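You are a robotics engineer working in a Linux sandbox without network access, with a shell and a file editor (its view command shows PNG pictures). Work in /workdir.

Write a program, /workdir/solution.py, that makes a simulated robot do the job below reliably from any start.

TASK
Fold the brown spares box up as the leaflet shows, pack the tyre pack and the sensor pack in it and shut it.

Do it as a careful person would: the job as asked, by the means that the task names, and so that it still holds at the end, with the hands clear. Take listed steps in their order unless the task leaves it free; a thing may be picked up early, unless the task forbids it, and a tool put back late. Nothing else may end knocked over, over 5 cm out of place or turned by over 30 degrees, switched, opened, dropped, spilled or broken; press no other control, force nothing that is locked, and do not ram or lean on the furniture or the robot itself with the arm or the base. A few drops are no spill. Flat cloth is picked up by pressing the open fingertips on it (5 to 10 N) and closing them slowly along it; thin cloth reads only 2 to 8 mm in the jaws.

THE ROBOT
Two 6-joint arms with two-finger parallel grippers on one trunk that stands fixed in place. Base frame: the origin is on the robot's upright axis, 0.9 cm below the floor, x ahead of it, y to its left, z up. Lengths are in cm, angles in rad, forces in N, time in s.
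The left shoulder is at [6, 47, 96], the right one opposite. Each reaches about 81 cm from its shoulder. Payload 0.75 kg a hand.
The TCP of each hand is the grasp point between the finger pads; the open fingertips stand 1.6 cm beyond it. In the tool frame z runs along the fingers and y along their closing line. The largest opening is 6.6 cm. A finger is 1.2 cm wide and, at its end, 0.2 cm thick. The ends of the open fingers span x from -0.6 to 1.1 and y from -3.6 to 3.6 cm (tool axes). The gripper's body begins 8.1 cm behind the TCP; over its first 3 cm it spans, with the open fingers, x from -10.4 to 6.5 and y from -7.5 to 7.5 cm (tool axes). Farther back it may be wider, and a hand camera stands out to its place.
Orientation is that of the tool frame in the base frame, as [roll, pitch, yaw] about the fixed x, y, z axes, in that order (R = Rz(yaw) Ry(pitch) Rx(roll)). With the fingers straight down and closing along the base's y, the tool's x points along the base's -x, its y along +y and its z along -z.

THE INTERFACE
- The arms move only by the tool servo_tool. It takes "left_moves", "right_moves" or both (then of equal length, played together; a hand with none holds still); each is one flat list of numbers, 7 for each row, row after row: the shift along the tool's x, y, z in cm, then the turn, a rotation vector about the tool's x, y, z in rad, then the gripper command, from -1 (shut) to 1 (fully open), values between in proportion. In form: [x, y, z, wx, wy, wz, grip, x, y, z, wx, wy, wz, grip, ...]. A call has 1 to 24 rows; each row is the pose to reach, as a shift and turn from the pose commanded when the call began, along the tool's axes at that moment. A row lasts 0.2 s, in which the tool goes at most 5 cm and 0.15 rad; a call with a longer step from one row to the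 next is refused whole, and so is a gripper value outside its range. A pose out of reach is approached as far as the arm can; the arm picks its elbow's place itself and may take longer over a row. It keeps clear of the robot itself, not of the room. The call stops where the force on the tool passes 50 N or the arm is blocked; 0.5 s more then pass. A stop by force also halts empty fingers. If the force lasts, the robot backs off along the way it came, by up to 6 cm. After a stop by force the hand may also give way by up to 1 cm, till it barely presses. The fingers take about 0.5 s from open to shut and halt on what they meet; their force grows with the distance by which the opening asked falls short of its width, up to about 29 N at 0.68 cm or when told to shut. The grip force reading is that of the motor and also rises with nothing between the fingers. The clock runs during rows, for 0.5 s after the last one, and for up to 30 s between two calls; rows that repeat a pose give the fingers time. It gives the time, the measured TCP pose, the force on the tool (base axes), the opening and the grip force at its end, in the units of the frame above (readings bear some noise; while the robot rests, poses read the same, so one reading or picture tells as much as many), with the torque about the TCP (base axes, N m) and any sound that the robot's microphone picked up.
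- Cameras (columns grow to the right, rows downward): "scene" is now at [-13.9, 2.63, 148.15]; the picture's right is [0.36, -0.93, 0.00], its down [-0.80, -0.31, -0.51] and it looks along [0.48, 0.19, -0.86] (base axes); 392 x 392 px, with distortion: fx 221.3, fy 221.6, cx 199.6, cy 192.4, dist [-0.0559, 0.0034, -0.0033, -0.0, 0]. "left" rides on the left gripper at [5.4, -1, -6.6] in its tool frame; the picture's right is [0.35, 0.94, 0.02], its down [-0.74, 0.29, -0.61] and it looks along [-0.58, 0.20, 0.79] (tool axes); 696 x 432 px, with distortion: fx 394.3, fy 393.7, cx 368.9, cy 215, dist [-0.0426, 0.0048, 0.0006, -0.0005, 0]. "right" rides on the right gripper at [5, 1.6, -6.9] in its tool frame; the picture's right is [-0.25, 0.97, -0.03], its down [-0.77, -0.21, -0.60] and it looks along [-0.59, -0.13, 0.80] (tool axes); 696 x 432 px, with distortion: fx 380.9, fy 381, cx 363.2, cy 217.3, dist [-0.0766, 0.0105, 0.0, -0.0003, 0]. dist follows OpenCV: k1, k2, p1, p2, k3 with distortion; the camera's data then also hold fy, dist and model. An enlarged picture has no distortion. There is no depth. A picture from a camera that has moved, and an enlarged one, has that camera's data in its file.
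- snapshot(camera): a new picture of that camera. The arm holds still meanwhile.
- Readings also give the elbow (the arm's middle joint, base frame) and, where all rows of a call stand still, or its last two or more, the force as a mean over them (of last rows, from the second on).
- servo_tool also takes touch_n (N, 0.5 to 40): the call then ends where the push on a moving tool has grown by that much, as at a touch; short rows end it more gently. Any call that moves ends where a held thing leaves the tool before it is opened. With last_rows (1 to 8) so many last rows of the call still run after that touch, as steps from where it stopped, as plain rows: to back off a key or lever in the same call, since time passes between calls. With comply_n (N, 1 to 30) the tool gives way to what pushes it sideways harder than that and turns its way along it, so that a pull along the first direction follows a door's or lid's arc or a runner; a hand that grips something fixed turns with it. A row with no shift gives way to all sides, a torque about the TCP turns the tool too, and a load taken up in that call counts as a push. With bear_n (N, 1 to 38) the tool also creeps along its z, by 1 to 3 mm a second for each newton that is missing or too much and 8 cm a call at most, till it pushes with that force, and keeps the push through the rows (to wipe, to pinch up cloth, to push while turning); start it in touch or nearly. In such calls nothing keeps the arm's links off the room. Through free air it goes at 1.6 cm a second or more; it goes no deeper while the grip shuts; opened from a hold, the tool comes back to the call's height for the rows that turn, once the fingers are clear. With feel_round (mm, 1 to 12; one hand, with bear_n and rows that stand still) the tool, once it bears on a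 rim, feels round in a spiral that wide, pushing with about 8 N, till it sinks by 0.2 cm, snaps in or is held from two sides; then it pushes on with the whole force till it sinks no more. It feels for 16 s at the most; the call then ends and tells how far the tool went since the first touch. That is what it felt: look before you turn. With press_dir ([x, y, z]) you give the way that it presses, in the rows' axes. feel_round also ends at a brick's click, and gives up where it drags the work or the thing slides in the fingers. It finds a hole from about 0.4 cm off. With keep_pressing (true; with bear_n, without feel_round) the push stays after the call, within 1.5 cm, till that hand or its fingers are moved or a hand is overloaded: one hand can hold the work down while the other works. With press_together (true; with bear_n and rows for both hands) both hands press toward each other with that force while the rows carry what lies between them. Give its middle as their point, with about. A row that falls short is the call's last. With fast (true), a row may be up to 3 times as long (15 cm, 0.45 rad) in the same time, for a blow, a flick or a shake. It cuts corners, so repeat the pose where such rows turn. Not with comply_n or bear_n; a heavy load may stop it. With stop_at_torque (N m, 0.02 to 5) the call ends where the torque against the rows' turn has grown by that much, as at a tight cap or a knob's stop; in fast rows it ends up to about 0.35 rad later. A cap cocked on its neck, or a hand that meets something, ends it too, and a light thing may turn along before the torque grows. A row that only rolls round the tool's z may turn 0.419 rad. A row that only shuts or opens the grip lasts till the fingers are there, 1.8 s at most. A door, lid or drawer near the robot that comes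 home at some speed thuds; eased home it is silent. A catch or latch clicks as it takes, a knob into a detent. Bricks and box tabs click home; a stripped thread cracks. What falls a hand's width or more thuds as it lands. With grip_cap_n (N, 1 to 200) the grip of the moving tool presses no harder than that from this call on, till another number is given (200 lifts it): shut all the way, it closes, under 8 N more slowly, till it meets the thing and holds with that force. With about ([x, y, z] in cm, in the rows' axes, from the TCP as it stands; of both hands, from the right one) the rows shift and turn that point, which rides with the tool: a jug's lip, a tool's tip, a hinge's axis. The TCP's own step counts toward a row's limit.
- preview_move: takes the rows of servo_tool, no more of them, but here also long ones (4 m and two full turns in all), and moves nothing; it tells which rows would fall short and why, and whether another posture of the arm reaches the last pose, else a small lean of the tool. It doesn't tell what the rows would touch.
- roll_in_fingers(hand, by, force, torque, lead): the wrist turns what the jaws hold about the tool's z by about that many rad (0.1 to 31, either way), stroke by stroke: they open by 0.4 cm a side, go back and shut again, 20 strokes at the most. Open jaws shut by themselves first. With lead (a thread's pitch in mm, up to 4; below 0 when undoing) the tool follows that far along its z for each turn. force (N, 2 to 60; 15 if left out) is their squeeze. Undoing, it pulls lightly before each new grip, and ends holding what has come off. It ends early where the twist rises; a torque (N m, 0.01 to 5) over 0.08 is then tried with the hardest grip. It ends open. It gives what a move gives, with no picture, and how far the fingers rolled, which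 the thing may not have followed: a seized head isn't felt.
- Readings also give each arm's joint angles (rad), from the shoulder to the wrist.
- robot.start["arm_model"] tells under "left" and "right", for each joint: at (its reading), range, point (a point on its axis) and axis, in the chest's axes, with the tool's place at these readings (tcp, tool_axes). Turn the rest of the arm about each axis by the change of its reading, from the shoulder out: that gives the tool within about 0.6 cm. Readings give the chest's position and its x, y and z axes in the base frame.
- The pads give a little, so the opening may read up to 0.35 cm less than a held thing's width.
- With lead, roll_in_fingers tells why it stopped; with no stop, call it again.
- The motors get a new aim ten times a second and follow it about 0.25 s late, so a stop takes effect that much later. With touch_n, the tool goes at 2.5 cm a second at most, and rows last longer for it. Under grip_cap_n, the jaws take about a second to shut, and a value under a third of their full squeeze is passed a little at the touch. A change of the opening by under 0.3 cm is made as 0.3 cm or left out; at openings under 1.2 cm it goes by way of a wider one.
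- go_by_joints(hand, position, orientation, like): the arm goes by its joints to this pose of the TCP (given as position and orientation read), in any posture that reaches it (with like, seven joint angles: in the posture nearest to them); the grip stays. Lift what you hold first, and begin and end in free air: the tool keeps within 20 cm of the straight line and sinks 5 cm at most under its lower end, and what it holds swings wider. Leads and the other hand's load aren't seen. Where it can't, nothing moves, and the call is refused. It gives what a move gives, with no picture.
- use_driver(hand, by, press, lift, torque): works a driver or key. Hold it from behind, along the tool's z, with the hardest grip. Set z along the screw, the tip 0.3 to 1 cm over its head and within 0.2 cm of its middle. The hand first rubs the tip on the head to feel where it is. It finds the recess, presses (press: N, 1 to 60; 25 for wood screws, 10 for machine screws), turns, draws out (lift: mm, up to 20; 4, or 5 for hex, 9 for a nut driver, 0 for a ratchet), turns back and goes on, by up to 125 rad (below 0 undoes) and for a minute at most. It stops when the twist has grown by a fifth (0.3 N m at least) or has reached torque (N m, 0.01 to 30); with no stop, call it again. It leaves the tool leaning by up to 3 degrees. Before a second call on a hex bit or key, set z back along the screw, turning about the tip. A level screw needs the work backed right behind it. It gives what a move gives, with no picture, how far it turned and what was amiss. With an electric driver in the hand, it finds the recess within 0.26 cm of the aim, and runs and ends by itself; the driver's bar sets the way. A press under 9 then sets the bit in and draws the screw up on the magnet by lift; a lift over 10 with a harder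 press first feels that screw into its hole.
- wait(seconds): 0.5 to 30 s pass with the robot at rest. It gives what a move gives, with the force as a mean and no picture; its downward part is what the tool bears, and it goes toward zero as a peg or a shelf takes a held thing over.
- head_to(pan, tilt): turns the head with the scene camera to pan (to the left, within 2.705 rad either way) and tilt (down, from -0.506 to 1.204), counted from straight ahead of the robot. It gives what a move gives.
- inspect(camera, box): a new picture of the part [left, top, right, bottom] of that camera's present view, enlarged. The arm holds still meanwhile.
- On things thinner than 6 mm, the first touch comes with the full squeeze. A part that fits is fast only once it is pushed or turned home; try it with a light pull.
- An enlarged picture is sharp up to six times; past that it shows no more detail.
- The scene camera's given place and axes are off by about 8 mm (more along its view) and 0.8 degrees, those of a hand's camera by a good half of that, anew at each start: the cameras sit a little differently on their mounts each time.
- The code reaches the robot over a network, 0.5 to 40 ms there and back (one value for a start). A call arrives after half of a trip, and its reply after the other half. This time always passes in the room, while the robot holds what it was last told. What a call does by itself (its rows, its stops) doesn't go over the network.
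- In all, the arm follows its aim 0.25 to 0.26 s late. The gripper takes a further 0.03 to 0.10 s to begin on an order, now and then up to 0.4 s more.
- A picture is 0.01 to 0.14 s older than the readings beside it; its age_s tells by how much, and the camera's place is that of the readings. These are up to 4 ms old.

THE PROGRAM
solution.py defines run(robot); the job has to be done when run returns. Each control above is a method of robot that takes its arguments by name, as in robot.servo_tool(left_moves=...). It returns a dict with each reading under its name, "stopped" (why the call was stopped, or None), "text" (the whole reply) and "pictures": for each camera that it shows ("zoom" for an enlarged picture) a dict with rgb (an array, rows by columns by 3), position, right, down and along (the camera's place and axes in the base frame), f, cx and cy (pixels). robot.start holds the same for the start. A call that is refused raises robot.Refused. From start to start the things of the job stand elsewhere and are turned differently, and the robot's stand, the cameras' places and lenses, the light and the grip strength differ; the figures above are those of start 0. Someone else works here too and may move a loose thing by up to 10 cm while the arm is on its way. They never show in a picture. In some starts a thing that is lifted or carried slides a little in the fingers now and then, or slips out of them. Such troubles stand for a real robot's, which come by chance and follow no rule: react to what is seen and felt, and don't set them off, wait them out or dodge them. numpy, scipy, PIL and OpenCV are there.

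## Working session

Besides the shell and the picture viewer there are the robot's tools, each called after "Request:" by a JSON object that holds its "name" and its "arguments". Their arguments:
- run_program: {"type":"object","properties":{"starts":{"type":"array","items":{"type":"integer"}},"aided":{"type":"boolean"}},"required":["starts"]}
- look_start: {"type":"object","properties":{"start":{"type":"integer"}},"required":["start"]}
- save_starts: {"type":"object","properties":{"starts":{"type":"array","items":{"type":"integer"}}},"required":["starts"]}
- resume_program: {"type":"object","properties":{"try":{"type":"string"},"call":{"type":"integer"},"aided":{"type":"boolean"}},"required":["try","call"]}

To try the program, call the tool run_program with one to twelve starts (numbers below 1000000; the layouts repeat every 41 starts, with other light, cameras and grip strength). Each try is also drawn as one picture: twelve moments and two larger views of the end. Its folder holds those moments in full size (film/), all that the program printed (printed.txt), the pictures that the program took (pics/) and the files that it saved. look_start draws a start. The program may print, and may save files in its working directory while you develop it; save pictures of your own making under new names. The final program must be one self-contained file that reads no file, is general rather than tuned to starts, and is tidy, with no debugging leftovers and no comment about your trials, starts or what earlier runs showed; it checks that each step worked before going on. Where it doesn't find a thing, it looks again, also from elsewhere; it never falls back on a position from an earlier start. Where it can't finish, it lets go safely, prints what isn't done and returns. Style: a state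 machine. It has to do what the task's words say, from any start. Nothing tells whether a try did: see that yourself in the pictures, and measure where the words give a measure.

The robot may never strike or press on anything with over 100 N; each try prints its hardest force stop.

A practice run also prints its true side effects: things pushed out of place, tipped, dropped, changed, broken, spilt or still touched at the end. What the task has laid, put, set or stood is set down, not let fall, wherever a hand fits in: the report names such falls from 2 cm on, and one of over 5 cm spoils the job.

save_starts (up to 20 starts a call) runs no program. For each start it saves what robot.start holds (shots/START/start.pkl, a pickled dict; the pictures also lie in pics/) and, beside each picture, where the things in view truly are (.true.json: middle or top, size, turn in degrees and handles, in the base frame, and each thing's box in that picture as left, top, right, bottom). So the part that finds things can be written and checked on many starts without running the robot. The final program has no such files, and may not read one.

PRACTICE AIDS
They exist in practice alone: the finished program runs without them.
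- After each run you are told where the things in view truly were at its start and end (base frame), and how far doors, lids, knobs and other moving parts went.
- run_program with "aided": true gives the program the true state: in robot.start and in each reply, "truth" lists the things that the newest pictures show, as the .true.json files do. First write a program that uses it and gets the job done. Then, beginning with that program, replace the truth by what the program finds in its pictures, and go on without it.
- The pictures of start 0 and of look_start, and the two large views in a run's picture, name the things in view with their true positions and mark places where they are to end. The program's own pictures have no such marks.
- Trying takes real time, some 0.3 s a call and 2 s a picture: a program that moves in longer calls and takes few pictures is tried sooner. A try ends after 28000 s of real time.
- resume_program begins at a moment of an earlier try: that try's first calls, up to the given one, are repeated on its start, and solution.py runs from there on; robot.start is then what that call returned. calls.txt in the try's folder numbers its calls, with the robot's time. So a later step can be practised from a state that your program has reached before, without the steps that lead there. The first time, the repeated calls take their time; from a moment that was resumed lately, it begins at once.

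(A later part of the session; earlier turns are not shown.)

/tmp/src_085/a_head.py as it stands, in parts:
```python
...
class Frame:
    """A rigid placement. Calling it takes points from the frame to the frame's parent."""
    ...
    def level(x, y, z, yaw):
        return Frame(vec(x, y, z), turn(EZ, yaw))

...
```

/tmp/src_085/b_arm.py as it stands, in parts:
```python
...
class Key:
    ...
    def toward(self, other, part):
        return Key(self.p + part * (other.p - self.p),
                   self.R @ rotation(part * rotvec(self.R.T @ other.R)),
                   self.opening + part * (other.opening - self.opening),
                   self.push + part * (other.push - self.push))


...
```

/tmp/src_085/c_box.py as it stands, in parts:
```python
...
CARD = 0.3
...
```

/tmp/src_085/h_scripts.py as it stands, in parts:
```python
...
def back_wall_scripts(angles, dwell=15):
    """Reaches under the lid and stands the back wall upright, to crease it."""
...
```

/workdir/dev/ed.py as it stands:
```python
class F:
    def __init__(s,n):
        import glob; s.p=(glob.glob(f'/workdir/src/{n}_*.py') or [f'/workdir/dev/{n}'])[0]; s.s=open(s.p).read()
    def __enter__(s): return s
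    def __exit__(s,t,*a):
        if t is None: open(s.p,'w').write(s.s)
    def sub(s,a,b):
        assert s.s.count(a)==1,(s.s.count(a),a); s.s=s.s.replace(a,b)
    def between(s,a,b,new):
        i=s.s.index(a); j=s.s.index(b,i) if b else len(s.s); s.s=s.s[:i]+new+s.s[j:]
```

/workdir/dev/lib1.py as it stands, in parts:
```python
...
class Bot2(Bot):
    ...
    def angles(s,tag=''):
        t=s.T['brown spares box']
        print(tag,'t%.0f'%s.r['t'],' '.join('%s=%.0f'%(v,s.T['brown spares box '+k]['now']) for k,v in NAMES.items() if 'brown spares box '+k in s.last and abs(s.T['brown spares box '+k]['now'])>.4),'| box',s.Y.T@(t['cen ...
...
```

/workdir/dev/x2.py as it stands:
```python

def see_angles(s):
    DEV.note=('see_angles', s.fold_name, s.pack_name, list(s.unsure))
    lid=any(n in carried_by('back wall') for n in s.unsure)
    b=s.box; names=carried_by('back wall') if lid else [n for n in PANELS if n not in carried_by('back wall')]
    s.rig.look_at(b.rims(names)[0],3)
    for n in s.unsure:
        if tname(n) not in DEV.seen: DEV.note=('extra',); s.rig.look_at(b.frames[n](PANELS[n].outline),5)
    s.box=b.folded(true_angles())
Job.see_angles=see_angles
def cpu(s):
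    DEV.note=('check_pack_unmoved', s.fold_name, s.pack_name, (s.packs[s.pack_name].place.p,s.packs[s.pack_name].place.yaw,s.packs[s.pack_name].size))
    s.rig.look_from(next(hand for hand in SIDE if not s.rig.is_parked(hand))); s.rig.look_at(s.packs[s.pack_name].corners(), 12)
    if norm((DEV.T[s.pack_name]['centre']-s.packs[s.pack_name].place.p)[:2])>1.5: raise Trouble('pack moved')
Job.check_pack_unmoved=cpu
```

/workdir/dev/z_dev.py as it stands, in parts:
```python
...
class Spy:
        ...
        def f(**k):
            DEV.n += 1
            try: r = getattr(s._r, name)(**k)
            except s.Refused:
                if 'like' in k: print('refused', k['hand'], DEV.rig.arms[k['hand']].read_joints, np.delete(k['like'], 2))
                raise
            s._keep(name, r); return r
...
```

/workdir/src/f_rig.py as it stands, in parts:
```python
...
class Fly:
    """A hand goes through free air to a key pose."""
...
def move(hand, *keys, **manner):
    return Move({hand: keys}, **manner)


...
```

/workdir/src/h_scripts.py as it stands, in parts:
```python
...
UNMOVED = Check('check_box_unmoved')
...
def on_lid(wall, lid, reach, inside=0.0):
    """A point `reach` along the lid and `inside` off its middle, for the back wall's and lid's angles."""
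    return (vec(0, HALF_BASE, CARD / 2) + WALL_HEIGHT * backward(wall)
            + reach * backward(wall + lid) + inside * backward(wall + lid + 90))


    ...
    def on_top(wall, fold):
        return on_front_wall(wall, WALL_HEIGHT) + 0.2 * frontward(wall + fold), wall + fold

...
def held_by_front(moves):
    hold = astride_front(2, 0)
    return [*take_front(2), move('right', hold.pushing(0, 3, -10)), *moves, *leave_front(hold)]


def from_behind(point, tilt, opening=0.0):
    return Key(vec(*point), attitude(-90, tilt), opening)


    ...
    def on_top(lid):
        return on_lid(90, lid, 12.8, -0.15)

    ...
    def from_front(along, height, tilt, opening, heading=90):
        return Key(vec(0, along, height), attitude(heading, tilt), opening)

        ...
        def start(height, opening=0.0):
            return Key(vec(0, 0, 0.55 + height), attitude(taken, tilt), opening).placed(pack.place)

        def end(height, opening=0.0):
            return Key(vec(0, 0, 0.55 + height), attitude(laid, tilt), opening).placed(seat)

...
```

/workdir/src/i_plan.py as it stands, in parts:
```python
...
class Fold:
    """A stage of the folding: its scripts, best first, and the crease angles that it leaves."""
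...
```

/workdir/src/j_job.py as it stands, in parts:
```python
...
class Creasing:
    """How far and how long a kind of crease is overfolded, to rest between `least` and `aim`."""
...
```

View /tmp/a.png

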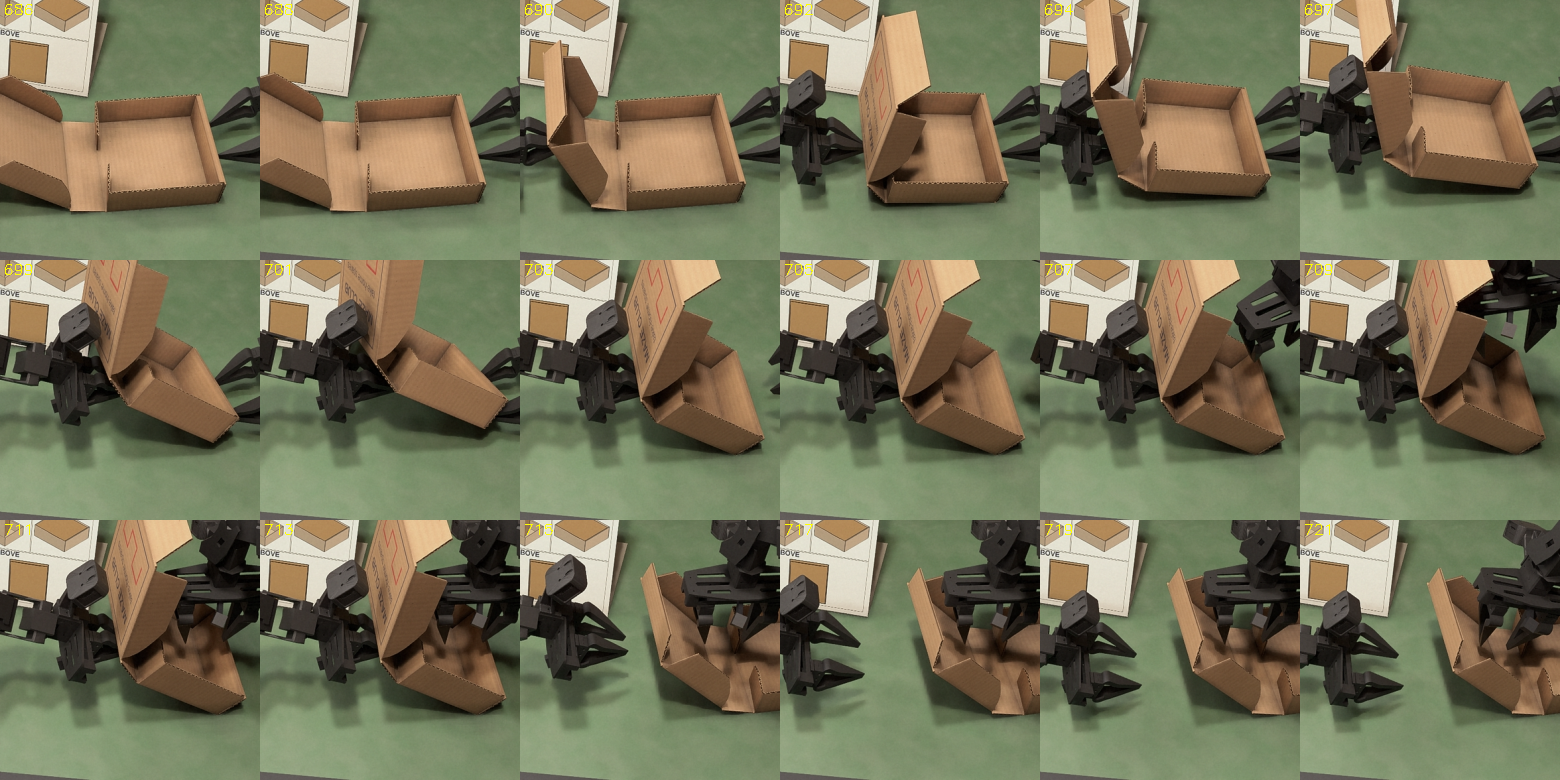

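```bash
cd /workdir && cat > /tmp/e.py <<'EOF'
import sys; sys.path.insert(0,'/workdir/dev')
from ed import F
with F('h') as f:
    f.between('def shut_scripts','    def on_top(lid):','''def back_wall_scripts(angles, dwell=25):
    """Reaches under the lid, slides down it and stands the back wall upright, to crease it."""
    way_in = [from_behind((0, 36, 20), 45), from_behind((0, 33, 11), 70), from_behind((0, 24, 8.3), 85)]
    yield held_by_front([
        Fly('left', way_in[0]), move('left', *way_in, stride=2, swing=7),
        move('left', from_behind((0, 18, 8), 85), from_behind((0, 12.5, 4.4), 68),
             from_behind((0, 8.7, 4.4), 65), dwell=dwell),
        move('left', from_behind((0, 12.5, 4.6), 68), *way_in[::-1], stride=2, swing=7)])


def shut_scripts(angles):
    """One hand brings the lid over; the other, astride the flap's crease, tucks the flap in."""
    def pushing_lid(wall, lid, reach, tilt):
        return from_behind(on_lid(wall, lid, reach, -0.35), tilt)

''')
    f.between("        move('left', from_behind((0, 32, 12), 70), from_behind((0, 22, 8.5), 85), stride=2, swing=7),","        move('right', from_front(-13, 5, 60, 5.6)",'''        move('left', from_behind((0, 26, 10), 70), from_behind((0, 17, 8.3), 76), stride=2, swing=7),
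        move('left', *(pushing_lid(*station) for station in (
            (50, 25, 4.5, 76), (70, 35, 4, 74), (90, 48, 4, 68), (90, 56, 4, 64), (90, 62, 6, 62))), stride=1),
''')
    f.sub("Fly('left', from_behind((0, 34, 20), 45)), UNMOVED","Fly('left', from_behind((0, 30, 18), 45)), UNMOVED")
with F('i') as f:
    f.sub("    folds['shut']","""    folds['back wall'] = Fold(back_wall_scripts, {'back wall': 48, 'lid': 26})
    folds['shut']""")
with F('j') as f:
    f.sub("if panel == 'back wall' and angles","if name == 'back wall lift' and angles")
    f.sub("                'shut': angles","                'back wall': angles['back wall'] > 38 and self.tries[name] > 0,\n                'shut': angles")
EOF
python3 /tmp/e.py;  dev/rs 086_start6 609 "DEV.halt=True; DEV.film=['back wall lift','flap','back wall','shut']; DEV.below=30; DEV.rows=12; DEV.view=[[-12,-14,0],[12,22,15]]; DEV.until=lambda s:s.tries[s.fold_name]>0" x2.py
```

```text
/workdir/runs/086_start6
```

Request:
{"name": "resume_program", "arguments": {"try": "086_start6", "call": 609, "aided": true}}

```text
start 6: the program ran to its end; ended at 1141 s after 117 calls; force stops 0; side effects: sensor pack is still touched; picture: runs/090_start6/film.png
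truly, at the start (base frame, cm): brown spares box middle [31.9, 16.6, 74.8], turned -5.0 degrees; tyre pack middle [42.4, -17.1, 75.6], turned -90.0 degrees; brown spares box inside top [32.0, 16.7, 74.9], turned -5.0 degrees; sensor pack middle [30.7, -13.5, 75.6], turned -113.0 degrees; brown spares box inner wall middle [30.4, -0.6, 74.8], turned to -0.0 degrees (shut 90.0, open 0.0); brown spares box wall top middle [30.6, 2.3, 74.8], turned to -0.0 degrees (shut 90.0, open 0.0); brown spares box front wall middle [30.9, 5.3, 74.8], turned to -0.0 degrees (shut 90.0, open 0.0); brown spares box right front ear middle [42.2, 4.3, 74.8], turned to -0.0 degrees (shut 90.0, open 0.0); brown spares box back wall middle [33.0, 27.8, 74.8], turned to -0.0 degrees (shut 90.0, open 0.0); brown spares box right side middle [43.2, 15.5, 74.8], turned to -0.0 degrees (shut 90.0, open 0.0); brown spares box right back ear middle [44.2, 26.7, 74.8], turned to 0.0 degrees (shut 90.0, open 0.0); brown spares box left side middle [20.7, 17.6, 74.8], turned to -0.0 degrees (shut 90.0, open 0.0); brown spares box left back ear middle [21.7, 28.8, 74.8], turned to 0.0 degrees (shut 90.0, open 0.0); brown spares box lid middle [34.0, 38.6, 74.8], turned to 0.0 degrees (shut 90.0, open 0.0); brown spares box right lid wing middle [44.2, 38.0, 74.8], turned to 0.0 degrees (shut 90.0, open 0.0); spares box leaflet middle [64.4, 26.1, 87.9], turned -96.0 degrees
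truly, at the end (base frame, cm): brown spares box middle [39.6, -5.5, 74.8], turned 8.0 degrees; tyre pack middle [36.4, -5.3, 75.9], turned -81.0 degrees; brown spares box inside top [39.6, -5.3, 74.9], turned 8.0 degrees; sensor pack middle [27.2, -37.9, 77.2], turned -104.0 degrees; brown spares box front wall middle [40.9, -14.0, 77.5], turned to 89.5 degrees (shut 90.0, open 0.0); brown spares box wall top middle [40.8, -13.7, 80.1], turned to 90.9 degrees (shut 90.0, open 0.0); brown spares box inner wall middle [40.7, -13.3, 77.5], turned to 88.3 degrees (shut 90.0, open 0.0); brown spares box left side middle [31.0, -6.7, 77.5], turned to 89.9 degrees (shut 90.0, open 0.0); brown spares box right side middle [48.1, -4.2, 77.5], turned to 89.7 degrees (shut 90.0, open 0.0); brown spares box left back ear middle [32.7, 1.6, 77.4], turned to 97.2 degrees (shut 90.0, open 0.0); spares box leaflet middle [64.4, 26.1, 87.9], turned -96.0 degrees; brown spares box lid flap middle [37.7, 7.5, 96.3], turned to 52.0 degrees (shut 90.0, open 0.0); brown spares box left lid wing middle [30.0, 4.7, 87.3], turned to 97.1 degrees (shut 90.0, open 0.0); brown spares box back wall middle [38.0, 4.9, 76.7], turned to 46.2 degrees (shut 90.0, open 0.0); brown spares box lid middle [37.6, 7.9, 86.7], turned to 35.8 degrees (shut 90.0, open 0.0); brown spares box right back ear middle [44.0, 3.7, 77.5], turned to 88.0 degrees (shut 90.0, open 0.0)
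truly, parts that move: brown spares box inner wall turns from 90 (shut) to 0 (open) degrees: -0 at the start, -0 to 89.4 on the way, 88.3 at the end; brown spares box wall top turns from 90 (shut) to 0 (open) degrees: -0 at the start, -0 to 92.2 on the way, 90.9 at the end; brown spares box front wall turns from 90 (shut) to 0 (open) degrees: -0 at the start, -0 to 90.4 on the way, 89.5 at the end; brown spares box right front ear turns from 90 (shut) to 0 (open) degrees: -0 at the start, -0 to -0 on the way, -0 at the end; brown spares box back wall turns from 90 (shut) to 0 (open) degrees: -0 at the start, -0.1 to 90.5 on the way, 46.2 at the end; brown spares box right side turns from 90 (shut) to 0 (open) degrees: -0 at the start, -0 to 89.8 on the way, 89.7 at the end; brown spares box right back ear turns from 90 (shut) to 0 (open) degrees: 0 at the start, 0 to 88.7 on the way, 88 at the end; brown spares box left side turns from 90 (shut) to 0 (open) degrees: -0 at the start, -0 to 90 on the way, 89.9 at the end
```

```bash
cd /workdir && dev/o 1 100 | sed 's/ [lr] d\[.*//' | grep -v '^#[0-9]* *$'
```

```text
== 090_start6
#613 nS=90 fS=90 nB=98 fB=88 nF=90 fF=90 FW=90 WT=92 IW=87 nW=97 fW=96 LID=32 at 40.1 -5.9 12 ERR[-0.04  0.13  0.93] > back wall lift
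#616     moved[ 0.  -0.1 -0.9]
#618     LID=30 moved[ 0.  -0.2 -0.6]
#626     BW=41 LID=28 moved[-0.1 -0.1 -0.1]
#628     BW=63 LID=25
#631     BW=30 moved[-0.1 -0.2 -1.1]
#633     BW=27 LID=28
#642 BW=27 LID=28 > flap
#646     moved[ 0.  -0.1 -0.4]
#650     moved[ 0.   0.4 -0.4]
#655     LID=30
#657     FL=55 BW=9 LID=22 moved[-0.1  0.9 -1.4]
#659     FL=100 LID=24
#661     FL=104
#664     FL=54 BW=18
#666     FL=52 LID=30 moved[-0.2  1.  -0.4]
#668     moved[-0.1  0.6 -0.4]
#675 FL=52 BW=16 at 39.8 -5.4 11 > back wall
#679     moved[ 0.  -0.1  0.5]
#681     moved[ 0.   0.2 -0.5]
#688     BW=74 LID=39
#690     BW=90 LID=31
#693     BW=46 LID=36
#704 BW=46 LID=36 at 39.7 -5.0 10 > pack t[ 60. -32.]
#718 at 39.1 -5.3 9 > pack s[ 28. -38.]
#725 pack: the right hand cannot reach [ 31.3 -29.6  82.2]
#726     moved[ 0.1 -0.1 -0.4]
#726 sim 1141 real 197 cpu 9
```

```bash
cd /workdir && cat > /tmp/e.py <<'EOF'
import sys; sys.path.insert(0,'/workdir/dev')
from ed import F
with F('h') as f:
    f.sub("move('right', start(lift), end(lift), stride=3, swing=8, **holding),","""move('right', *(start(lift).toward(end(lift), part) for part in np.linspace(0, 1, 5)),
                    stride=3, swing=8, **holding),""")
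EOF
python3 /tmp/e.py;  dev/rs 090_start6 704 "DEV.halt=True; DEV.film=['pack','shut']; DEV.below=30; DEV.rows=6; DEV.view=[[-12,-14,0],[12,16,12]]; DEV.until=lambda s:s.tries[s.fold_name]>0; _ls=load_state; load_state=lambda s:(s.tries.update(['back wall']),_ls(s))[1]" x2.py
```

```text
/workdir/runs/090_start6
```

Request:
{"name": "resume_program", "arguments": {"try": "090_start6", "call": 704, "aided": true}}

```text
start 6: the program ran to its end; ended at 1217 s after 124 calls; force stops 0; side effects: none; picture: runs/091_start6/film.png
truly, at the start (base frame, cm): brown spares box middle [31.9, 16.6, 74.8], turned -5.0 degrees; tyre pack middle [42.4, -17.1, 75.6], turned -90.0 degrees; brown spares box inside top [32.0, 16.7, 74.9], turned -5.0 degrees; sensor pack middle [30.7, -13.5, 75.6], turned -113.0 degrees; brown spares box inner wall middle [30.4, -0.6, 74.8], turned to -0.0 degrees (shut 90.0, open 0.0); brown spares box wall top middle [30.6, 2.3, 74.8], turned to -0.0 degrees (shut 90.0, open 0.0); brown spares box front wall middle [30.9, 5.3, 74.8], turned to -0.0 degrees (shut 90.0, open 0.0); brown spares box right front ear middle [42.2, 4.3, 74.8], turned to -0.0 degrees (shut 90.0, open 0.0); brown spares box back wall middle [33.0, 27.8, 74.8], turned to -0.0 degrees (shut 90.0, open 0.0); brown spares box right side middle [43.2, 15.5, 74.8], turned to -0.0 degrees (shut 90.0, open 0.0); brown spares box right back ear middle [44.2, 26.7, 74.8], turned to 0.0 degrees (shut 90.0, open 0.0); brown spares box left side middle [20.7, 17.6, 74.8], turned to -0.0 degrees (shut 90.0, open 0.0); brown spares box left back ear middle [21.7, 28.8, 74.8], turned to 0.0 degrees (shut 90.0, open 0.0); brown spares box lid middle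 [34.0, 38.6, 74.8], turned to 0.0 degrees (shut 90.0, open 0.0); brown spares box right lid wing middle [44.2, 38.0, 74.8], turned to 0.0 degrees (shut 90.0, open 0.0); spares box leaflet middle [64.4, 26.1, 87.9], turned -96.0 degrees
truly, at the end (base frame, cm): brown spares box middle [39.8, -6.5, 74.8], turned 9.0 degrees; brown spares box wall top middle [41.1, -14.8, 80.1], turned to 91.0 degrees (shut 90.0, open 0.0); brown spares box front wall middle [41.2, -15.1, 77.5], turned to 89.5 degrees (shut 90.0, open 0.0); spares box leaflet middle [64.4, 26.1, 87.9], turned -96.0 degrees; brown spares box inner wall middle [41.1, -14.4, 77.5], turned to 88.2 degrees (shut 90.0, open 0.0); brown spares box lid flap middle [41.0, -13.9, 77.9], turned to 87.3 degrees (shut 90.0, open 0.0)
truly, parts that move: brown spares box inner wall turns from 90 (shut) to 0 (open) degrees: -0 at the start, -0 to 89.4 on the way, 88.2 at the end; brown spares box wall top turns from 90 (shut) to 0 (open) degrees: -0 at the start, -0 to 92.1 on the way, 91 at the end; brown spares box front wall turns from 90 (shut) to 0 (open) degrees: -0 at the start, -0 to 89.5 on the way, 89.5 at the end; brown spares box right front ear turns from 90 (shut) to 0 (open) degrees: -0 at the start, -0 to -0 on the way, -0 at the end; brown spares box back wall turns from 90 (shut) to 0 (open) degrees: -0 at the start, -0.1 to 90.5 on the way, 87.6 at the end; brown spares box right side turns from 90 (shut) to 0 (open) degrees: -0 at the start, -0 to 89.8 on the way, 89.7 at the end; brown spares box right back ear turns from 90 (shut) to 0 (open) degrees: 0 at the start, 0 to 89.6 on the way, 89.6 at the end; brown spares box left side turns from 90 (shut) to 0 (open) degrees: -0 at the start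, -0 to 90 on the way, 89.9 at the end
```

```bash
cd /workdir && dev/o 1 100 | sed 's/ [lr] d\[.*//' | grep -v '^#[0-9]* *$'
```

```text
== 091_start6
#708 nS=90 fS=90 nB=97 fB=88 nF=90 fF=90 FW=90 WT=91 IW=88 nW=97 fW=96 FL=52 BW=46 LID=36 at 39.7 -5.1 11 > pack t[ 60. -32.]
#731     moved[-0.4 -0.2 -1.3]
#737 at 39.3 -5.3 9 > pack s[ 28. -38.]
#768 > shut
#779     BW=56 LID=39
#781     fB=90 BW=90 LID=50
#783     LID=64
#793     LID=69
#799     FL=54
#801     FL=103
#805     FL=105 LID=74
#807     LID=77
#809     LID=79
#811     nB=90 FL=91 BW=87 LID=87 moved[-0.2 -1.1  0.1]
#813     FL=87 LID=92
#828 The box is folded, packed and shut.
#828 nB=90 FL=87 BW=88 LID=92 at 39.3 -6.4 9 > None False
#828 sim 1216 real 125 cpu 10
```

```bash
cd /workdir && dev/f 091 6 260 727,729,731,760,762,779,781,783,789,791,793,799,801,807,809,811,813,820
```

```text
18
```

View /tmp/a.png

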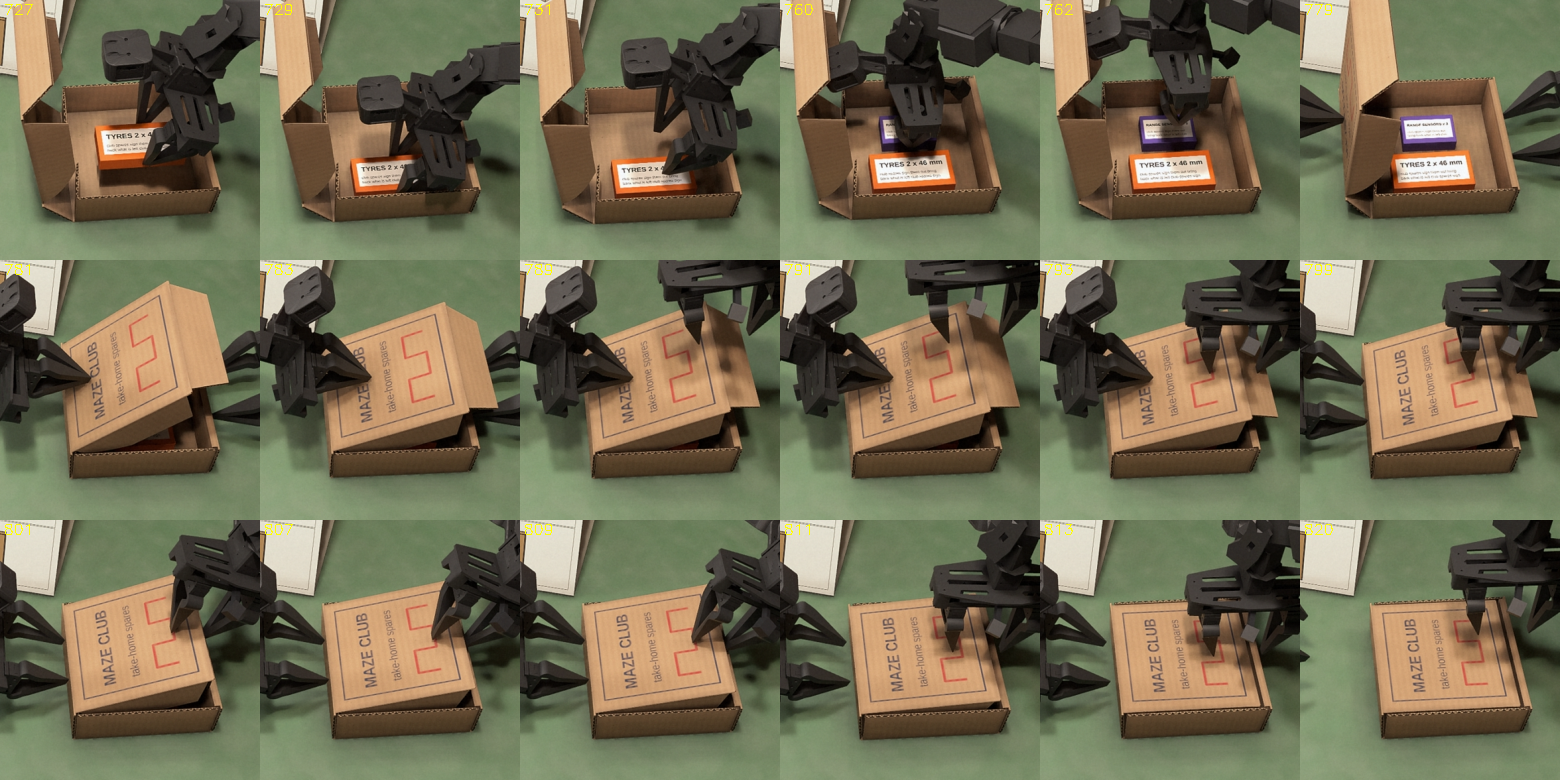

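```bash
cd /workdir && cat > /tmp/e.py <<'EOF'
import sys; sys.path.insert(0,'/workdir/dev')
from ed import F
with F('h') as f:
    f.sub("Frame.level(-2.9, 0, CARD, 90), 'sensor pack': Frame.level(3.4,","Frame.level(-2.5, 0, CARD, 90), 'sensor pack': Frame.level(3.3,")
with F('j') as f:
    f.sub("angles['back wall'] > 38 and self.tries[name] > 0,","angles['back wall'] > 42 - 4 * self.tries[name],")
with F('i') as f:
    f.sub("{'back wall': 32, 'lid': 28}","{'back wall': 28, 'lid': 28}")
    f.sub("{'back wall': 24, 'lid': 22, 'flap': 57}","{'back wall': 17, 'lid': 29, 'flap': 54}")
    f.sub("{'back wall': 48, 'lid': 26}","{'back wall': 47, 'lid': 35}")
with F('j') as f:
    f.sub("Creasing(48, 57, 110, 0.5)","Creasing(44, 55, 116, 0.5)")
EOF
python3 /tmp/e.py
rm -f /tmp/data/08[1-2]_*; df -h /tmp | tail -1; dev/rs - - "DEV.halt=True; DEV.until=lambda s:s.tries[s.fold_name]>2" x2.py
```

```text
/dev/vda        252G  3.2G   78G   4% /
```

Request:
{"name": "run_program", "arguments": {"starts": [0,1,2,3,4,7,8,9,10,11,53,13], "aided": true}}

```text
start 0: the program ran to its end; ended at 110 s after 92 calls; force stops 0; side effects: none; picture: runs/092_start0/film.png
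truly, at the start (base frame, cm): brown spares box middle [38.1, 27.9, 75.1], turned 22.0 degrees; tyre pack middle [37.5, -6.9, 75.9], turned -103.0 degrees; brown spares box inside top [38.0, 28.0, 75.2], turned 22.0 degrees; sensor pack middle [55.8, 6.5, 75.9], turned 43.0 degrees; brown spares box right back ear middle [44.4, 42.5, 75.1], turned to 0.0 degrees (shut 90.0, open 0.0); brown spares box right side middle [48.6, 32.1, 75.1], turned to -0.0 degrees (shut 90.0, open 0.0); brown spares box back wall middle [33.8, 38.4, 75.1], turned to -0.0 degrees (shut 90.0, open 0.0); brown spares box right lid wing middle [39.2, 52.5, 75.1], turned to 0.0 degrees (shut 90.0, open 0.0); brown spares box lid middle [29.8, 48.4, 75.1], turned to 0.0 degrees (shut 90.0, open 0.0); brown spares box right front ear middle [52.7, 21.6, 75.1], turned to -0.0 degrees (shut 90.0, open 0.0); brown spares box left back ear middle [23.4, 34.1, 75.1], turned to 0.0 degrees (shut 90.0, open 0.0); brown spares box front wall middle [42.3, 17.3, 75.1], turned to -0.0 degrees (shut 90.0, open 0.0); brown spares box left side middle [27.6, 23.6, 75.1], turned to 0.0 degrees (shut 90.0, open 0.0); brown spares box wall top middle [43.4, 14.6, 75.1], turned to -0.0 degrees (shut 90.0, open 0.0); brown spares box left lid wing middle [20.2, 44.9, 75.1], turned to 0.0 degrees (shut 90.0, open 0.0); brown spares box lid flap middle [26.0, 58.0, 75.1], turned to 0.0 degrees (shut 90.0, open 0.0)
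truly, at the end (base frame, cm): brown spares box middle [38.1, 27.9, 75.1], turned 22.0 degrees; tyre pack middle [43.0, -7.3, 75.9], turned -103.0 degrees; brown spares box inside top [38.0, 28.0, 75.2], turned 22.0 degrees; sensor pack middle [55.8, 6.5, 75.9], turned 43.0 degrees; brown spares box inner wall middle [44.5, 11.8, 75.1], turned to -0.0 degrees (shut 90.0, open 0.0); brown spares box left front ear middle [31.8, 13.2, 75.1], turned to -0.0 degrees (shut 90.0, open 0.0); brown spares box wall top middle [43.4, 14.6, 75.1], turned to -0.0 degrees (shut 90.0, open 0.0); brown spares box lid middle [29.8, 48.4, 75.1], turned to 0.0 degrees (shut 90.0, open 0.0); brown spares box front wall middle [42.3, 17.3, 75.1], turned to -0.0 degrees (shut 90.0, open 0.0); brown spares box right lid wing middle [39.2, 52.5, 75.1], turned to 0.0 degrees (shut 90.0, open 0.0); brown spares box lid flap middle [26.0, 58.0, 75.1], turned to 0.0 degrees (shut 90.0, open 0.0); brown spares box back wall middle [33.8, 38.4, 75.1], turned to -0.0 degrees (shut 90.0, open 0.0); brown spares box left lid wing middle [20.2, 44.9, 75.1], turned to 0.0 degrees (shut 90.0, open 0.0); brown spares box right back ear middle [44.4, 42.5, 75.1], turned to 0.0 degrees (shut 90.0, open 0.0); brown spares box left back ear middle [23.4, 34.1, 75.1], turned to 0.0 degrees (shut 90.0, open 0.0); brown spares box left side middle [27.6, 23.6, 75.1], turned to 0.0 degrees (shut 90.0, open 0.0)
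truly, parts that move: brown spares box right back ear turns from 90 (shut) to 0 (open) degrees: 0 at the start, 0 to 0 on the way, 0 at the end; brown spares box right side turns from 90 (shut) to 0 (open) degrees: -0 at the start, -0 to -0 on the way, -0 at the end; brown spares box back wall turns from 90 (shut) to 0 (open) degrees: -0 at the start, -0 to -0 on the way, -0 at the end; brown spares box right lid wing turns from 90 (shut) to 0 (open) degrees: 0 at the start, 0 to 0 on the way, 0 at the end; brown spares box lid turns from 90 (shut) to 0 (open) degrees: 0 at the start, 0 to 0 on the way, 0 at the end; brown spares box right front ear turns from 90 (shut) to 0 (open) degrees: -0 at the start, -0 to -0 on the way, -0 at the end; brown spares box left back ear turns from 90 (shut) to 0 (open) degrees: 0 at the start, 0 to 0 on the way, 0 at the end; brown spares box front wall turns from 90 (shut) to 0 (open) degrees: -0 at the start, -0 to -0 on the way, -0 at the end

start 1: the program ran to its end; ended at 842 s after 520 calls; force stops 0; side effects: none; picture: runs/092_start1/film.png
truly, at the start (base frame, cm): brown spares box middle [46.5, 9.9, 74.0], turned -9.0 degrees; tyre pack middle [38.0, -14.6, 74.7], turned -71.0 degrees; brown spares box inside top [46.6, 10.0, 74.1], turned -9.0 degrees; sensor pack middle [33.5, -27.1, 74.7], turned -150.0 degrees; brown spares box inner wall middle [43.9, -7.2, 74.0], turned to -0.0 degrees (shut 90.0, open 0.0); brown spares box wall top middle [44.3, -4.3, 74.0], turned to -0.0 degrees (shut 90.0, open 0.0); brown spares box front wall middle [44.8, -1.3, 74.0], turned to -0.0 degrees (shut 90.0, open 0.0); brown spares box left front ear middle [33.6, 0.5, 74.0], turned to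 -0.0 degrees (shut 90.0, open 0.0); brown spares box right front ear middle [56.0, -3.0, 74.0], turned to -0.0 degrees (shut 90.0, open 0.0); brown spares box left side middle [35.4, 11.6, 74.0], turned to 0.0 degrees (shut 90.0, open 0.0); brown spares box left back ear middle [37.1, 22.7, 74.0], turned to 0.0 degrees (shut 90.0, open 0.0); brown spares box right side middle [57.7, 8.1, 74.0], turned to -0.0 degrees (shut 90.0, open 0.0); brown spares box back wall middle [48.3, 21.0, 74.0], turned to -0.0 degrees (shut 90.0, open 0.0); brown spares box left lid wing middle [39.9, 33.6, 74.0], turned to 0.0 degrees (shut 90.0, open 0.0)
truly, at the end (base frame, cm): brown spares box middle [39.7, -7.3, 74.1], turned -1.0 degrees; tyre pack middle [38.1, -41.7, 74.7], turned -171.0 degrees; brown spares box inside top [39.7, -7.2, 74.2], turned -1.0 degrees; sensor pack middle [28.7, -36.1, 74.7], turned -164.0 degrees; brown spares box lid flap middle [40.1, 25.1, 75.3], turned to 1.1 degrees (shut 90.0, open 0.0); brown spares box wall top middle [39.6, -15.7, 79.3], turned to 82.0 degrees (shut 90.0, open 0.0); brown spares box front wall middle [39.6, -16.0, 76.6], turned to 89.5 degrees (shut 90.0, open 0.0); brown spares box left lid wing middle [29.7, 15.2, 74.6], turned to 1.3 degrees (shut 90.0, open 0.0); brown spares box inner wall middle [39.6, -15.3, 76.8], turned to 97.1 degrees (shut 90.0, open 0.0); brown spares box lid middle [40.0, 14.8, 74.5], turned to 5.6 degrees (shut 90.0, open 0.0); brown spares box right front ear middle [45.4, -15.8, 76.7], turned to 89.6 degrees (shut 90.0, open 0.0)
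truly, parts that move: brown spares box inner wall turns from 90 (shut) to 0 (open) degrees: -0 at the start, -0 to 107.9 on the way, 97.1 at the end; brown spares box wall top turns from 90 (shut) to 0 (open) degrees: -0 at the start, -0 to 101.4 on the way, 82 at the end; brown spares box front wall turns from 90 (shut) to 0 (open) degrees: -0 at the start, -0 to 90.7 on the way, 89.5 at the end; brown spares box left front ear turns from 90 (shut) to 0 (open) degrees: -0 at the start, -39.1 to 148.2 on the way, 89.6 at the end; brown spares box right front ear turns from 90 (shut) to 0 (open) degrees: -0 at the start, -18.6 to 140.9 on the way, 89.6 at the end; brown spares box left side turns from 90 (shut) to 0 (open) degrees: 0 at the start, 0 to 149.4 on the way, 90 at the end; brown spares box left back ear turns from 90 (shut) to 0 (open) degrees: 0 at the start, -39 to 161.3 on the way, 96.5 at the end; brown spares box right side turns from 90 (shut) to 0 (open) degrees: -0 at the start, -0 to 142.9 on the way, 88.8 at the end

start 2: the program ran to its end; ended at 281 s after 241 calls; force stops 0; side effects: none; picture: runs/092_start2/film.png
truly, at the start (base frame, cm): brown spares box middle [30.7, 18.8, 75.0], turned 6.0 degrees; tyre pack middle [48.1, -8.4, 75.7], turned 109.0 degrees; brown spares box inside top [30.7, 18.9, 75.2], turned 6.0 degrees; sensor pack middle [36.5, -4.9, 75.8], turned 66.0 degrees; brown spares box inner wall middle [32.5, 1.6, 75.0], turned to -0.0 degrees (shut 90.0, open 0.0); brown spares box wall top middle [32.2, 4.5, 75.0], turned to -0.0 degrees (shut 90.0, open 0.0); brown spares box front wall middle [31.9, 7.5, 75.0], turned to -0.0 degrees (shut 90.0, open 0.0); brown spares box right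 back ear middle [40.8, 31.1, 75.0], turned to 0.0 degrees (shut 90.0, open 0.0); spares box leaflet middle [60.7, 25.9, 88.1], turned -86.0 degrees; brown spares box right lid wing middle [38.6, 42.2, 75.0], turned to 0.0 degrees (shut 90.0, open 0.0); brown spares box right front ear middle [43.1, 8.7, 75.0], turned to -0.0 degrees (shut 90.0, open 0.0); brown spares box back wall middle [29.6, 30.0, 75.0], turned to -0.0 degrees (shut 90.0, open 0.0); brown spares box left front ear middle [20.7, 6.4, 75.0], turned to -0.0 degrees (shut 90.0, open 0.0); brown spares box lid middle [28.4, 40.8, 75.0], turned to 0.0 degrees (shut 90.0, open 0.0); brown spares box right side middle [42.0, 19.9, 75.0], turned to -0.0 degrees (shut 90.0, open 0.0); brown spares box lid flap middle [27.4, 51.0, 75.0], turned to 0.0 degrees (shut 90.0, open 0.0)
truly, at the end (base frame, cm): brown spares box middle [37.2, -16.0, 75.0], turned 13.0 degrees; tyre pack middle [72.5, -16.2, 75.7], turned 25.0 degrees; brown spares box inside top [37.2, -15.9, 75.2], turned 13.0 degrees; sensor pack middle [59.1, -14.2, 75.8], turned 32.0 degrees; brown spares box right front ear middle [50.8, -24.4, 75.0], turned to 0.0 degrees (shut 90.0, open 0.0); brown spares box right side middle [48.2, -13.4, 75.0], turned to 0.0 degrees (shut 90.0, open 0.0); brown spares box front wall middle [39.8, -27.1, 75.0], turned to 0.1 degrees (shut 90.0, open 0.0); brown spares box right back ear middle [45.6, -2.5, 75.0], turned to 0.0 degrees (shut 90.0, open 0.0); brown spares box wall top middle [40.5, -30.0, 75.0], turned to 0.0 degrees (shut 90.0, open 0.0); brown spares box inner wall middle [41.2, -32.8, 75.0], turned to 0.0 degrees (shut 90.0, open 0.0); brown spares box back wall middle [34.6, -5.0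, 75.0], turned to -0.0 degrees (shut 90.0, open 0.0); brown spares box right lid wing middle [42.0, 8.2, 75.0], turned to 0.0 degrees (shut 90.0, open 0.0); brown spares box left front ear middle [28.8, -29.6, 75.0], turned to 0.0 degrees (shut 90.0, open 0.0); brown spares box left side middle [26.2, -18.6, 75.0], turned to 0.0 degrees (shut 90.0, open 0.0); spares box leaflet middle [60.7, 25.9, 88.1], turned -86.0 degrees; brown spares box lid middle [32.1, 5.5, 75.0], turned to 0.0 degrees (shut 90.0, open 0.0)
truly, parts that move: brown spares box inner wall turns from 90 (shut) to 0 (open) degrees: -0 at the start, -0 to -0 on the way, 0 at the end; brown spares box wall top turns from 90 (shut) to 0 (open) degrees: -0 at the start, -0 to -0 on the way, 0 at the end; brown spares box front wall turns from 90 (shut) to 0 (open) degrees: -0 at the start, -0 to 0.1 on the way, 0.1 at the end; brown spares box right back ear turns from 90 (shut) to 0 (open) degrees: 0 at the start, 0 to 0 on the way, 0 at the end; brown spares box right lid wing turns from 90 (shut) to 0 (open) degrees: 0 at the start, 0 to 0 on the way, 0 at the end; brown spares box right front ear turns from 90 (shut) to 0 (open) degrees: -0 at the start, -0 to -0 on the way, 0 at the end; brown spares box back wall turns from 90 (shut) to 0 (open) degrees: -0 at the start, -0 to -0 on the way, -0 at the end; brown spares box left front ear turns from 90 (shut) to 0 (open) degrees: -0 at the start, -0 to -0 on the way, 0 at the end

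start 3: the program ran to its end; ended at 1016 s after 600 calls; force stops 0; side effects: none; picture: runs/092_start3/film.png
truly, at the start (base frame, cm): brown spares box middle [42.1, 2.9, 75.0], turned -10.0 degrees; tyre pack middle [34.6, -28.0, 75.7], turned -159.0 degrees; brown spares box inside top [42.1, 3.0, 75.2], turned -10.0 degrees; sensor pack middle [57.8, -31.5, 75.8], turned 72.0 degrees; brown spares box left side middle [30.9, 4.8, 75.0], turned to -0.0 degrees (shut 90.0, open 0.0); brown spares box left back ear middle [32.9, 15.9, 75.0], turned to 0.0 degrees (shut 90.0, open 0.0); brown spares box left front ear middle [29.0, -6.3, 75.0], turned to -0.0 degrees (shut 90.0, open 0.0); brown spares box back wall middle [44.1, 14.0, 75.0], turned to -0.0 degrees (shut 90.0, open 0.0); brown spares box front wall middle [40.1, -8.3, 75.0], turned to -0.0 degrees (shut 90.0, open 0.0); brown spares box inner wall middle [39.1, -14.1, 75.0], turned to -0.0 degrees (shut 90.0, open 0.0); brown spares box wall top middle [39.6, -11.2, 75.0], turned to -0.0 degrees (shut 90.0, open 0.0); brown spares box left lid wing middle [35.9, 26.8, 75.0], turned to 0.0 degrees (shut 90.0, open 0.0); brown spares box right front ear middle [51.2, -10.2, 75.0], turned to -0.0 degrees (shut 90.0, open 0.0); brown spares box right side middle [53.2, 0.9, 75.0], turned to -0.0 degrees (shut 90.0, open 0.0); brown spares box lid middle [46.0, 24.6, 75.0], turned to 0.0 degrees (shut 90.0, open 0.0); brown spares box right back ear middle [55.2, 12.0, 75.0], turned to 0.0 degrees (shut 90.0, open 0.0)
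truly, at the end (base frame, cm): brown spares box middle [39.7, -6.0, 75.0], turned -4.0 degrees; tyre pack middle [36.5, -5.3, 76.0], turned -96.0 degrees; brown spares box inside top [39.7, -5.8, 75.2], turned -4.0 degrees; sensor pack middle [42.7, -6.3, 76.1], turned 87.0 degrees; brown spares box wall top middle [39.1, -14.3, 80.4], turned to 81.5 degrees (shut 90.0, open 0.0); brown spares box front wall middle [39.1, -14.7, 77.7], turned to 89.5 degrees (shut 90.0, open 0.0); brown spares box left front ear middle [33.4, -13.9, 77.7], turned to 89.6 degrees (shut 90.0, open 0.0); brown spares box inner wall middle [39.2, -14.0, 77.8], turned to 97.7 degrees (shut 90.0, open 0.0); brown spares box lid flap middle [39.2, -13.5, 78.2], turned to 87.6 degrees (shut 90.0, open 0.0); brown spares box right front ear middle [44.9, -14.7, 77.7], turned to 89.6 degrees (shut 90.0, open 0.0)
truly, parts that move: brown spares box left side turns from 90 (shut) to 0 (open) degrees: -0 at the start, -0.1 to 148.2 on the way, 89.3 at the end; brown spares box left back ear turns from 90 (shut) to 0 (open) degrees: 0 at the start, -33.9 to 154.2 on the way, 89.7 at the end; brown spares box left front ear turns from 90 (shut) to 0 (open) degrees: -0 at the start, -33.9 to 146.3 on the way, 89.6 at the end; brown spares box back wall turns from 90 (shut) to 0 (open) degrees: -0 at the start, -3.2 to 90.5 on the way, 87.7 at the end; brown spares box front wall turns from 90 (shut) to 0 (open) degrees: -0 at the start, -0 to 90.9 on the way, 89.5 at the end; brown spares box inner wall turns from 90 (shut) to 0 (open) degrees: -0 at the start, -0 to 111.3 on the way, 97.7 at the end; brown spares box wall top turns from 90 (shut) to 0 (open) degrees: -0 at the start, -0 to 99.1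 on the way, 81.5 at the end; brown spares box left lid wing turns from 90 (shut) to 0 (open) degrees: 0 at the start, 0 to 158.5 on the way, 94.2 at the end

start 4: the program ran to its end; ended at 1213 s after 723 calls; force stops 0; side effects: none; picture: runs/092_start4/film.png
truly, at the start (base frame, cm): brown spares box middle [43.3, 7.8, 74.1], turned 16.0 degrees; tyre pack middle [51.6, -22.8, 74.8], turned 84.0 degrees; brown spares box inside top [43.2, 7.9, 74.2], turned 16.0 degrees; sensor pack middle [34.7, -28.2, 74.8], turned -169.0 degrees; brown spares box left side middle [32.4, 4.6, 74.1], turned to -0.0 degrees (shut 90.0, open 0.0); brown spares box left back ear middle [29.3, 15.4, 74.1], turned to 0.0 degrees (shut 90.0, open 0.0); brown spares box back wall middle [40.1, 18.7, 74.1], turned to -0.0 degrees (shut 90.0, open 0.0); brown spares box left front ear middle [35.6, -6.2, 74.1], turned to -0.0 degrees (shut 90.0, open 0.0); brown spares box front wall middle [46.4, -3.1, 74.1], turned to -0.0 degrees (shut 90.0, open 0.0); brown spares box left lid wing middle [27.2, 26.5, 74.1], turned to 0.0 degrees (shut 90.0, open 0.0); brown spares box wall top middle [47.3, -6.0, 74.1], turned to -0.0 degrees (shut 90.0, open 0.0); brown spares box lid middle [37.1, 29.0, 74.1], turned to 0.0 degrees (shut 90.0, open 0.0); brown spares box right side middle [54.2, 10.9, 74.1], turned to -0.0 degrees (shut 90.0, open 0.0); brown spares box right back ear middle [51.0, 21.7, 74.1], turned to 0.0 degrees (shut 90.0, open 0.0); brown spares box inner wall middle [48.1, -8.8, 74.1], turned to -0.0 degrees (shut 90.0, open 0.0); brown spares box right front ear middle [57.3, 0.1, 74.1], turned to -0.0 degrees (shut 90.0, open 0.0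)
truly, at the end (base frame, cm): brown spares box middle [40.6, -6.9, 74.1], turned 1.0 degrees; brown spares box inside top [40.6, -6.7, 74.2], turned 1.0 degrees; brown spares box wall top middle [40.8, -15.3, 79.4], turned to 84.5 degrees (shut 90.0, open 0.0); brown spares box front wall middle [40.8, -15.6, 76.7], turned to 89.5 degrees (shut 90.0, open 0.0); brown spares box inner wall middle [40.7, -14.9, 76.8], turned to 94.7 degrees (shut 90.0, open 0.0); brown spares box lid flap middle [40.7, -14.5, 77.1], turned to 87.5 degrees (shut 90.0, open 0.0); brown spares box right front ear middle [46.5, -15.1, 76.8], turned to 89.6 degrees (shut 90.0, open 0.0)
truly, parts that move: brown spares box left side turns from 90 (shut) to 0 (open) degrees: -0 at the start, -0 to 151.4 on the way, 89.3 at the end; brown spares box left back ear turns from 90 (shut) to 0 (open) degrees: 0 at the start, -46.6 to 159.1 on the way, 90.2 at the end; brown spares box back wall turns from 90 (shut) to 0 (open) degrees: -0 at the start, -3.1 to 90.5 on the way, 88 at the end; brown spares box left front ear turns from 90 (shut) to 0 (open) degrees: -0 at the start, -46.7 to 149.1 on the way, 89.6 at the end; brown spares box front wall turns from 90 (shut) to 0 (open) degrees: -0 at the start, -0 to 91.3 on the way, 89.5 at the end; brown spares box left lid wing turns from 90 (shut) to 0 (open) degrees: 0 at the start, 0 to 160.7 on the way, 95.4 at the end; brown spares box wall top turns from 90 (shut) to 0 (open) degrees: -0 at the start, -0 to 113.7 on the way, 84.5 at the end; brown spares box lid turns from 90 (shut) to 0 (open) degrees: 0 at the start, 0 to 92.3 on the way, 92.3 at the end

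start 7: the program ran to its end; ended at 1129 s after 669 calls; force stops 0; side effects: none; picture: runs/092_start7/film.png
truly, at the start (base frame, cm): brown spares box middle [35.3, 15.5, 74.2], turned 11.0 degrees; tyre pack middle [34.1, -19.6, 74.9], turned 132.0 degrees; brown spares box inside top [35.2, 15.7, 74.4], turned 11.0 degrees; sensor pack middle [41.0, -7.2, 75.0], turned -6.0 degrees; spares box leaflet middle [61.4, 24.3, 87.4], turned -74.0 degrees; brown spares box right side middle [46.4, 17.6, 74.2], turned to -0.0 degrees (shut 90.0, open 0.0); brown spares box right back ear middle [44.3, 28.6, 74.2], turned to 0.0 degrees (shut 90.0, open 0.0); brown spares box back wall middle [33.1, 26.6, 74.2], turned to -0.0 degrees (shut 90.0, open 0.0); brown spares box inner wall middle [38.5, -1.5, 74.2], turned to -0.0 degrees (shut 90.0, open 0.0); brown spares box wall top middle [37.9, 1.4, 74.2], turned to -0.0 degrees (shut 90.0, open 0.0); brown spares box right front ear middle [48.5, 6.5, 74.2], turned to -0.0 degrees (shut 90.0, open 0.0); brown spares box left front ear middle [26.2, 2.3, 74.2], turned to -0.0 degrees (shut 90.0, open 0.0); brown spares box front wall middle [37.4, 4.4, 74.2], turned to -0.0 degrees (shut 90.0, open 0.0); brown spares box right lid wing middle [41.2, 39.5, 74.2], turned to 0.0 degrees (shut 90.0, open 0.0); brown spares box lid middle [31.1, 37.2, 74.2], turned to 0.0 degrees (shut 90.0, open 0.0); brown spares box left side middle [24.1, 13.4, 74.2], turned to -0.0 degrees (shut 90.0, open 0.0)
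truly, at the end (base frame, cm): brown spares box middle [39.1, -8.3, 74.2], turned 12.0 degrees; brown spares box inside top [39.1, -8.1, 74.4], turned 12.0 degrees; brown spares box wall top middle [40.9, -16.5, 79.6], turned to 81.5 degrees (shut 90.0, open 0.0); brown spares box front wall middle [41.0, -16.8, 76.9], turned to 89.5 degrees (shut 90.0, open 0.0); brown spares box inner wall middle [40.8, -16.1, 77.0], turned to 97.6 degrees (shut 90.0, open 0.0); brown spares box lid flap middle [40.7, -15.7, 77.5], turned to 87.8 degrees (shut 90.0, open 0.0); spares box leaflet middle [61.6, 24.4, 87.4], turned -74.0 degrees
truly, parts that move: brown spares box right side turns from 90 (shut) to 0 (open) degrees: -0 at the start, -0 to 138.3 on the way, 89.2 at the end; brown spares box right back ear turns from 90 (shut) to 0 (open) degrees: 0 at the start, -7.5 to 151.1 on the way, 90.1 at the end; brown spares box back wall turns from 90 (shut) to 0 (open) degrees: -0 at the start, -3.3 to 90.5 on the way, 87.7 at the end; brown spares box inner wall turns from 90 (shut) to 0 (open) degrees: -0 at the start, -0 to 112.8 on the way, 97.6 at the end; brown spares box wall top turns from 90 (shut) to 0 (open) degrees: -0 at the start, -0 to 98 on the way, 81.5 at the end; brown spares box right front ear turns from 90 (shut) to 0 (open) degrees: -0 at the start, -7.5 to 140.1 on the way, 89.6 at the end; brown spares box left front ear turns from 90 (shut) to 0 (open) degrees: -0 at the start, -27.9 to 146.4 on the way, 89.6 at the end; brown spares box front wall turns from 90 (shut) to 0 (open) degrees: -0 at the start, -0 to 90.9 on the way, 89.5 at the end

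start 8: the program ran to its end; ended at 1091 s after 666 calls; force stops 0; side effects: none; picture: runs/092_start8/film.png
truly, at the start (base frame, cm): brown spares box middle [35.6, 9.8, 74.6], turned -29.0 degrees; tyre pack middle [33.0, -24.8, 75.4], turned -146.0 degrees; brown spares box inside top [35.7, 10.0, 74.8], turned -29.0 degrees; sensor pack middle [36.4, -14.9, 75.4], turned -180.0 degrees; brown spares box front wall middle [30.1, -0.1, 74.6], turned to -0.0 degrees (shut 90.0, open 0.0); brown spares box left side middle [25.7, 15.4, 74.6], turned to -0.0 degrees (shut 90.0, open 0.0); brown spares box right side middle [45.5, 4.3, 74.6], turned to -0.0 degrees (shut 90.0, open 0.0); brown spares box back wall middle [41.1, 19.7, 74.6], turned to -0.0 degrees (shut 90.0, open 0.0); brown spares box wall top middle [28.6, -2.7, 74.6], turned to -0.0 degrees (shut 90.0, open 0.0); brown spares box right front ear middle [40.0, -5.5, 74.6], turned to -0.0 degrees (shut 90.0, open 0.0); brown spares box left back ear middle [31.2, 25.2, 74.6], turned to 0.0 degrees (shut 90.0, open 0.0); brown spares box inner wall middle [27.2, -5.2, 74.6], turned to -0.0 degrees (shut 90.0, open 0.0); brown spares box right back ear middle [50.9, 14.1, 74.6], turned to 0.0 degrees (shut 90.0, open 0.0); brown spares box lid middle [46.4, 29.1, 74.6], turned to 0.0 degrees (shut 90.0, open 0.0); brown spares box left lid wing middle [37.6, 34.5, 74.6], turned to 0.0 degrees (shut 90.0, open 0.0); brown spares box right lid wing middle [55.5, 24.4, 74.6], turned to 0.0 degrees (shut 90.0, open 0.0)
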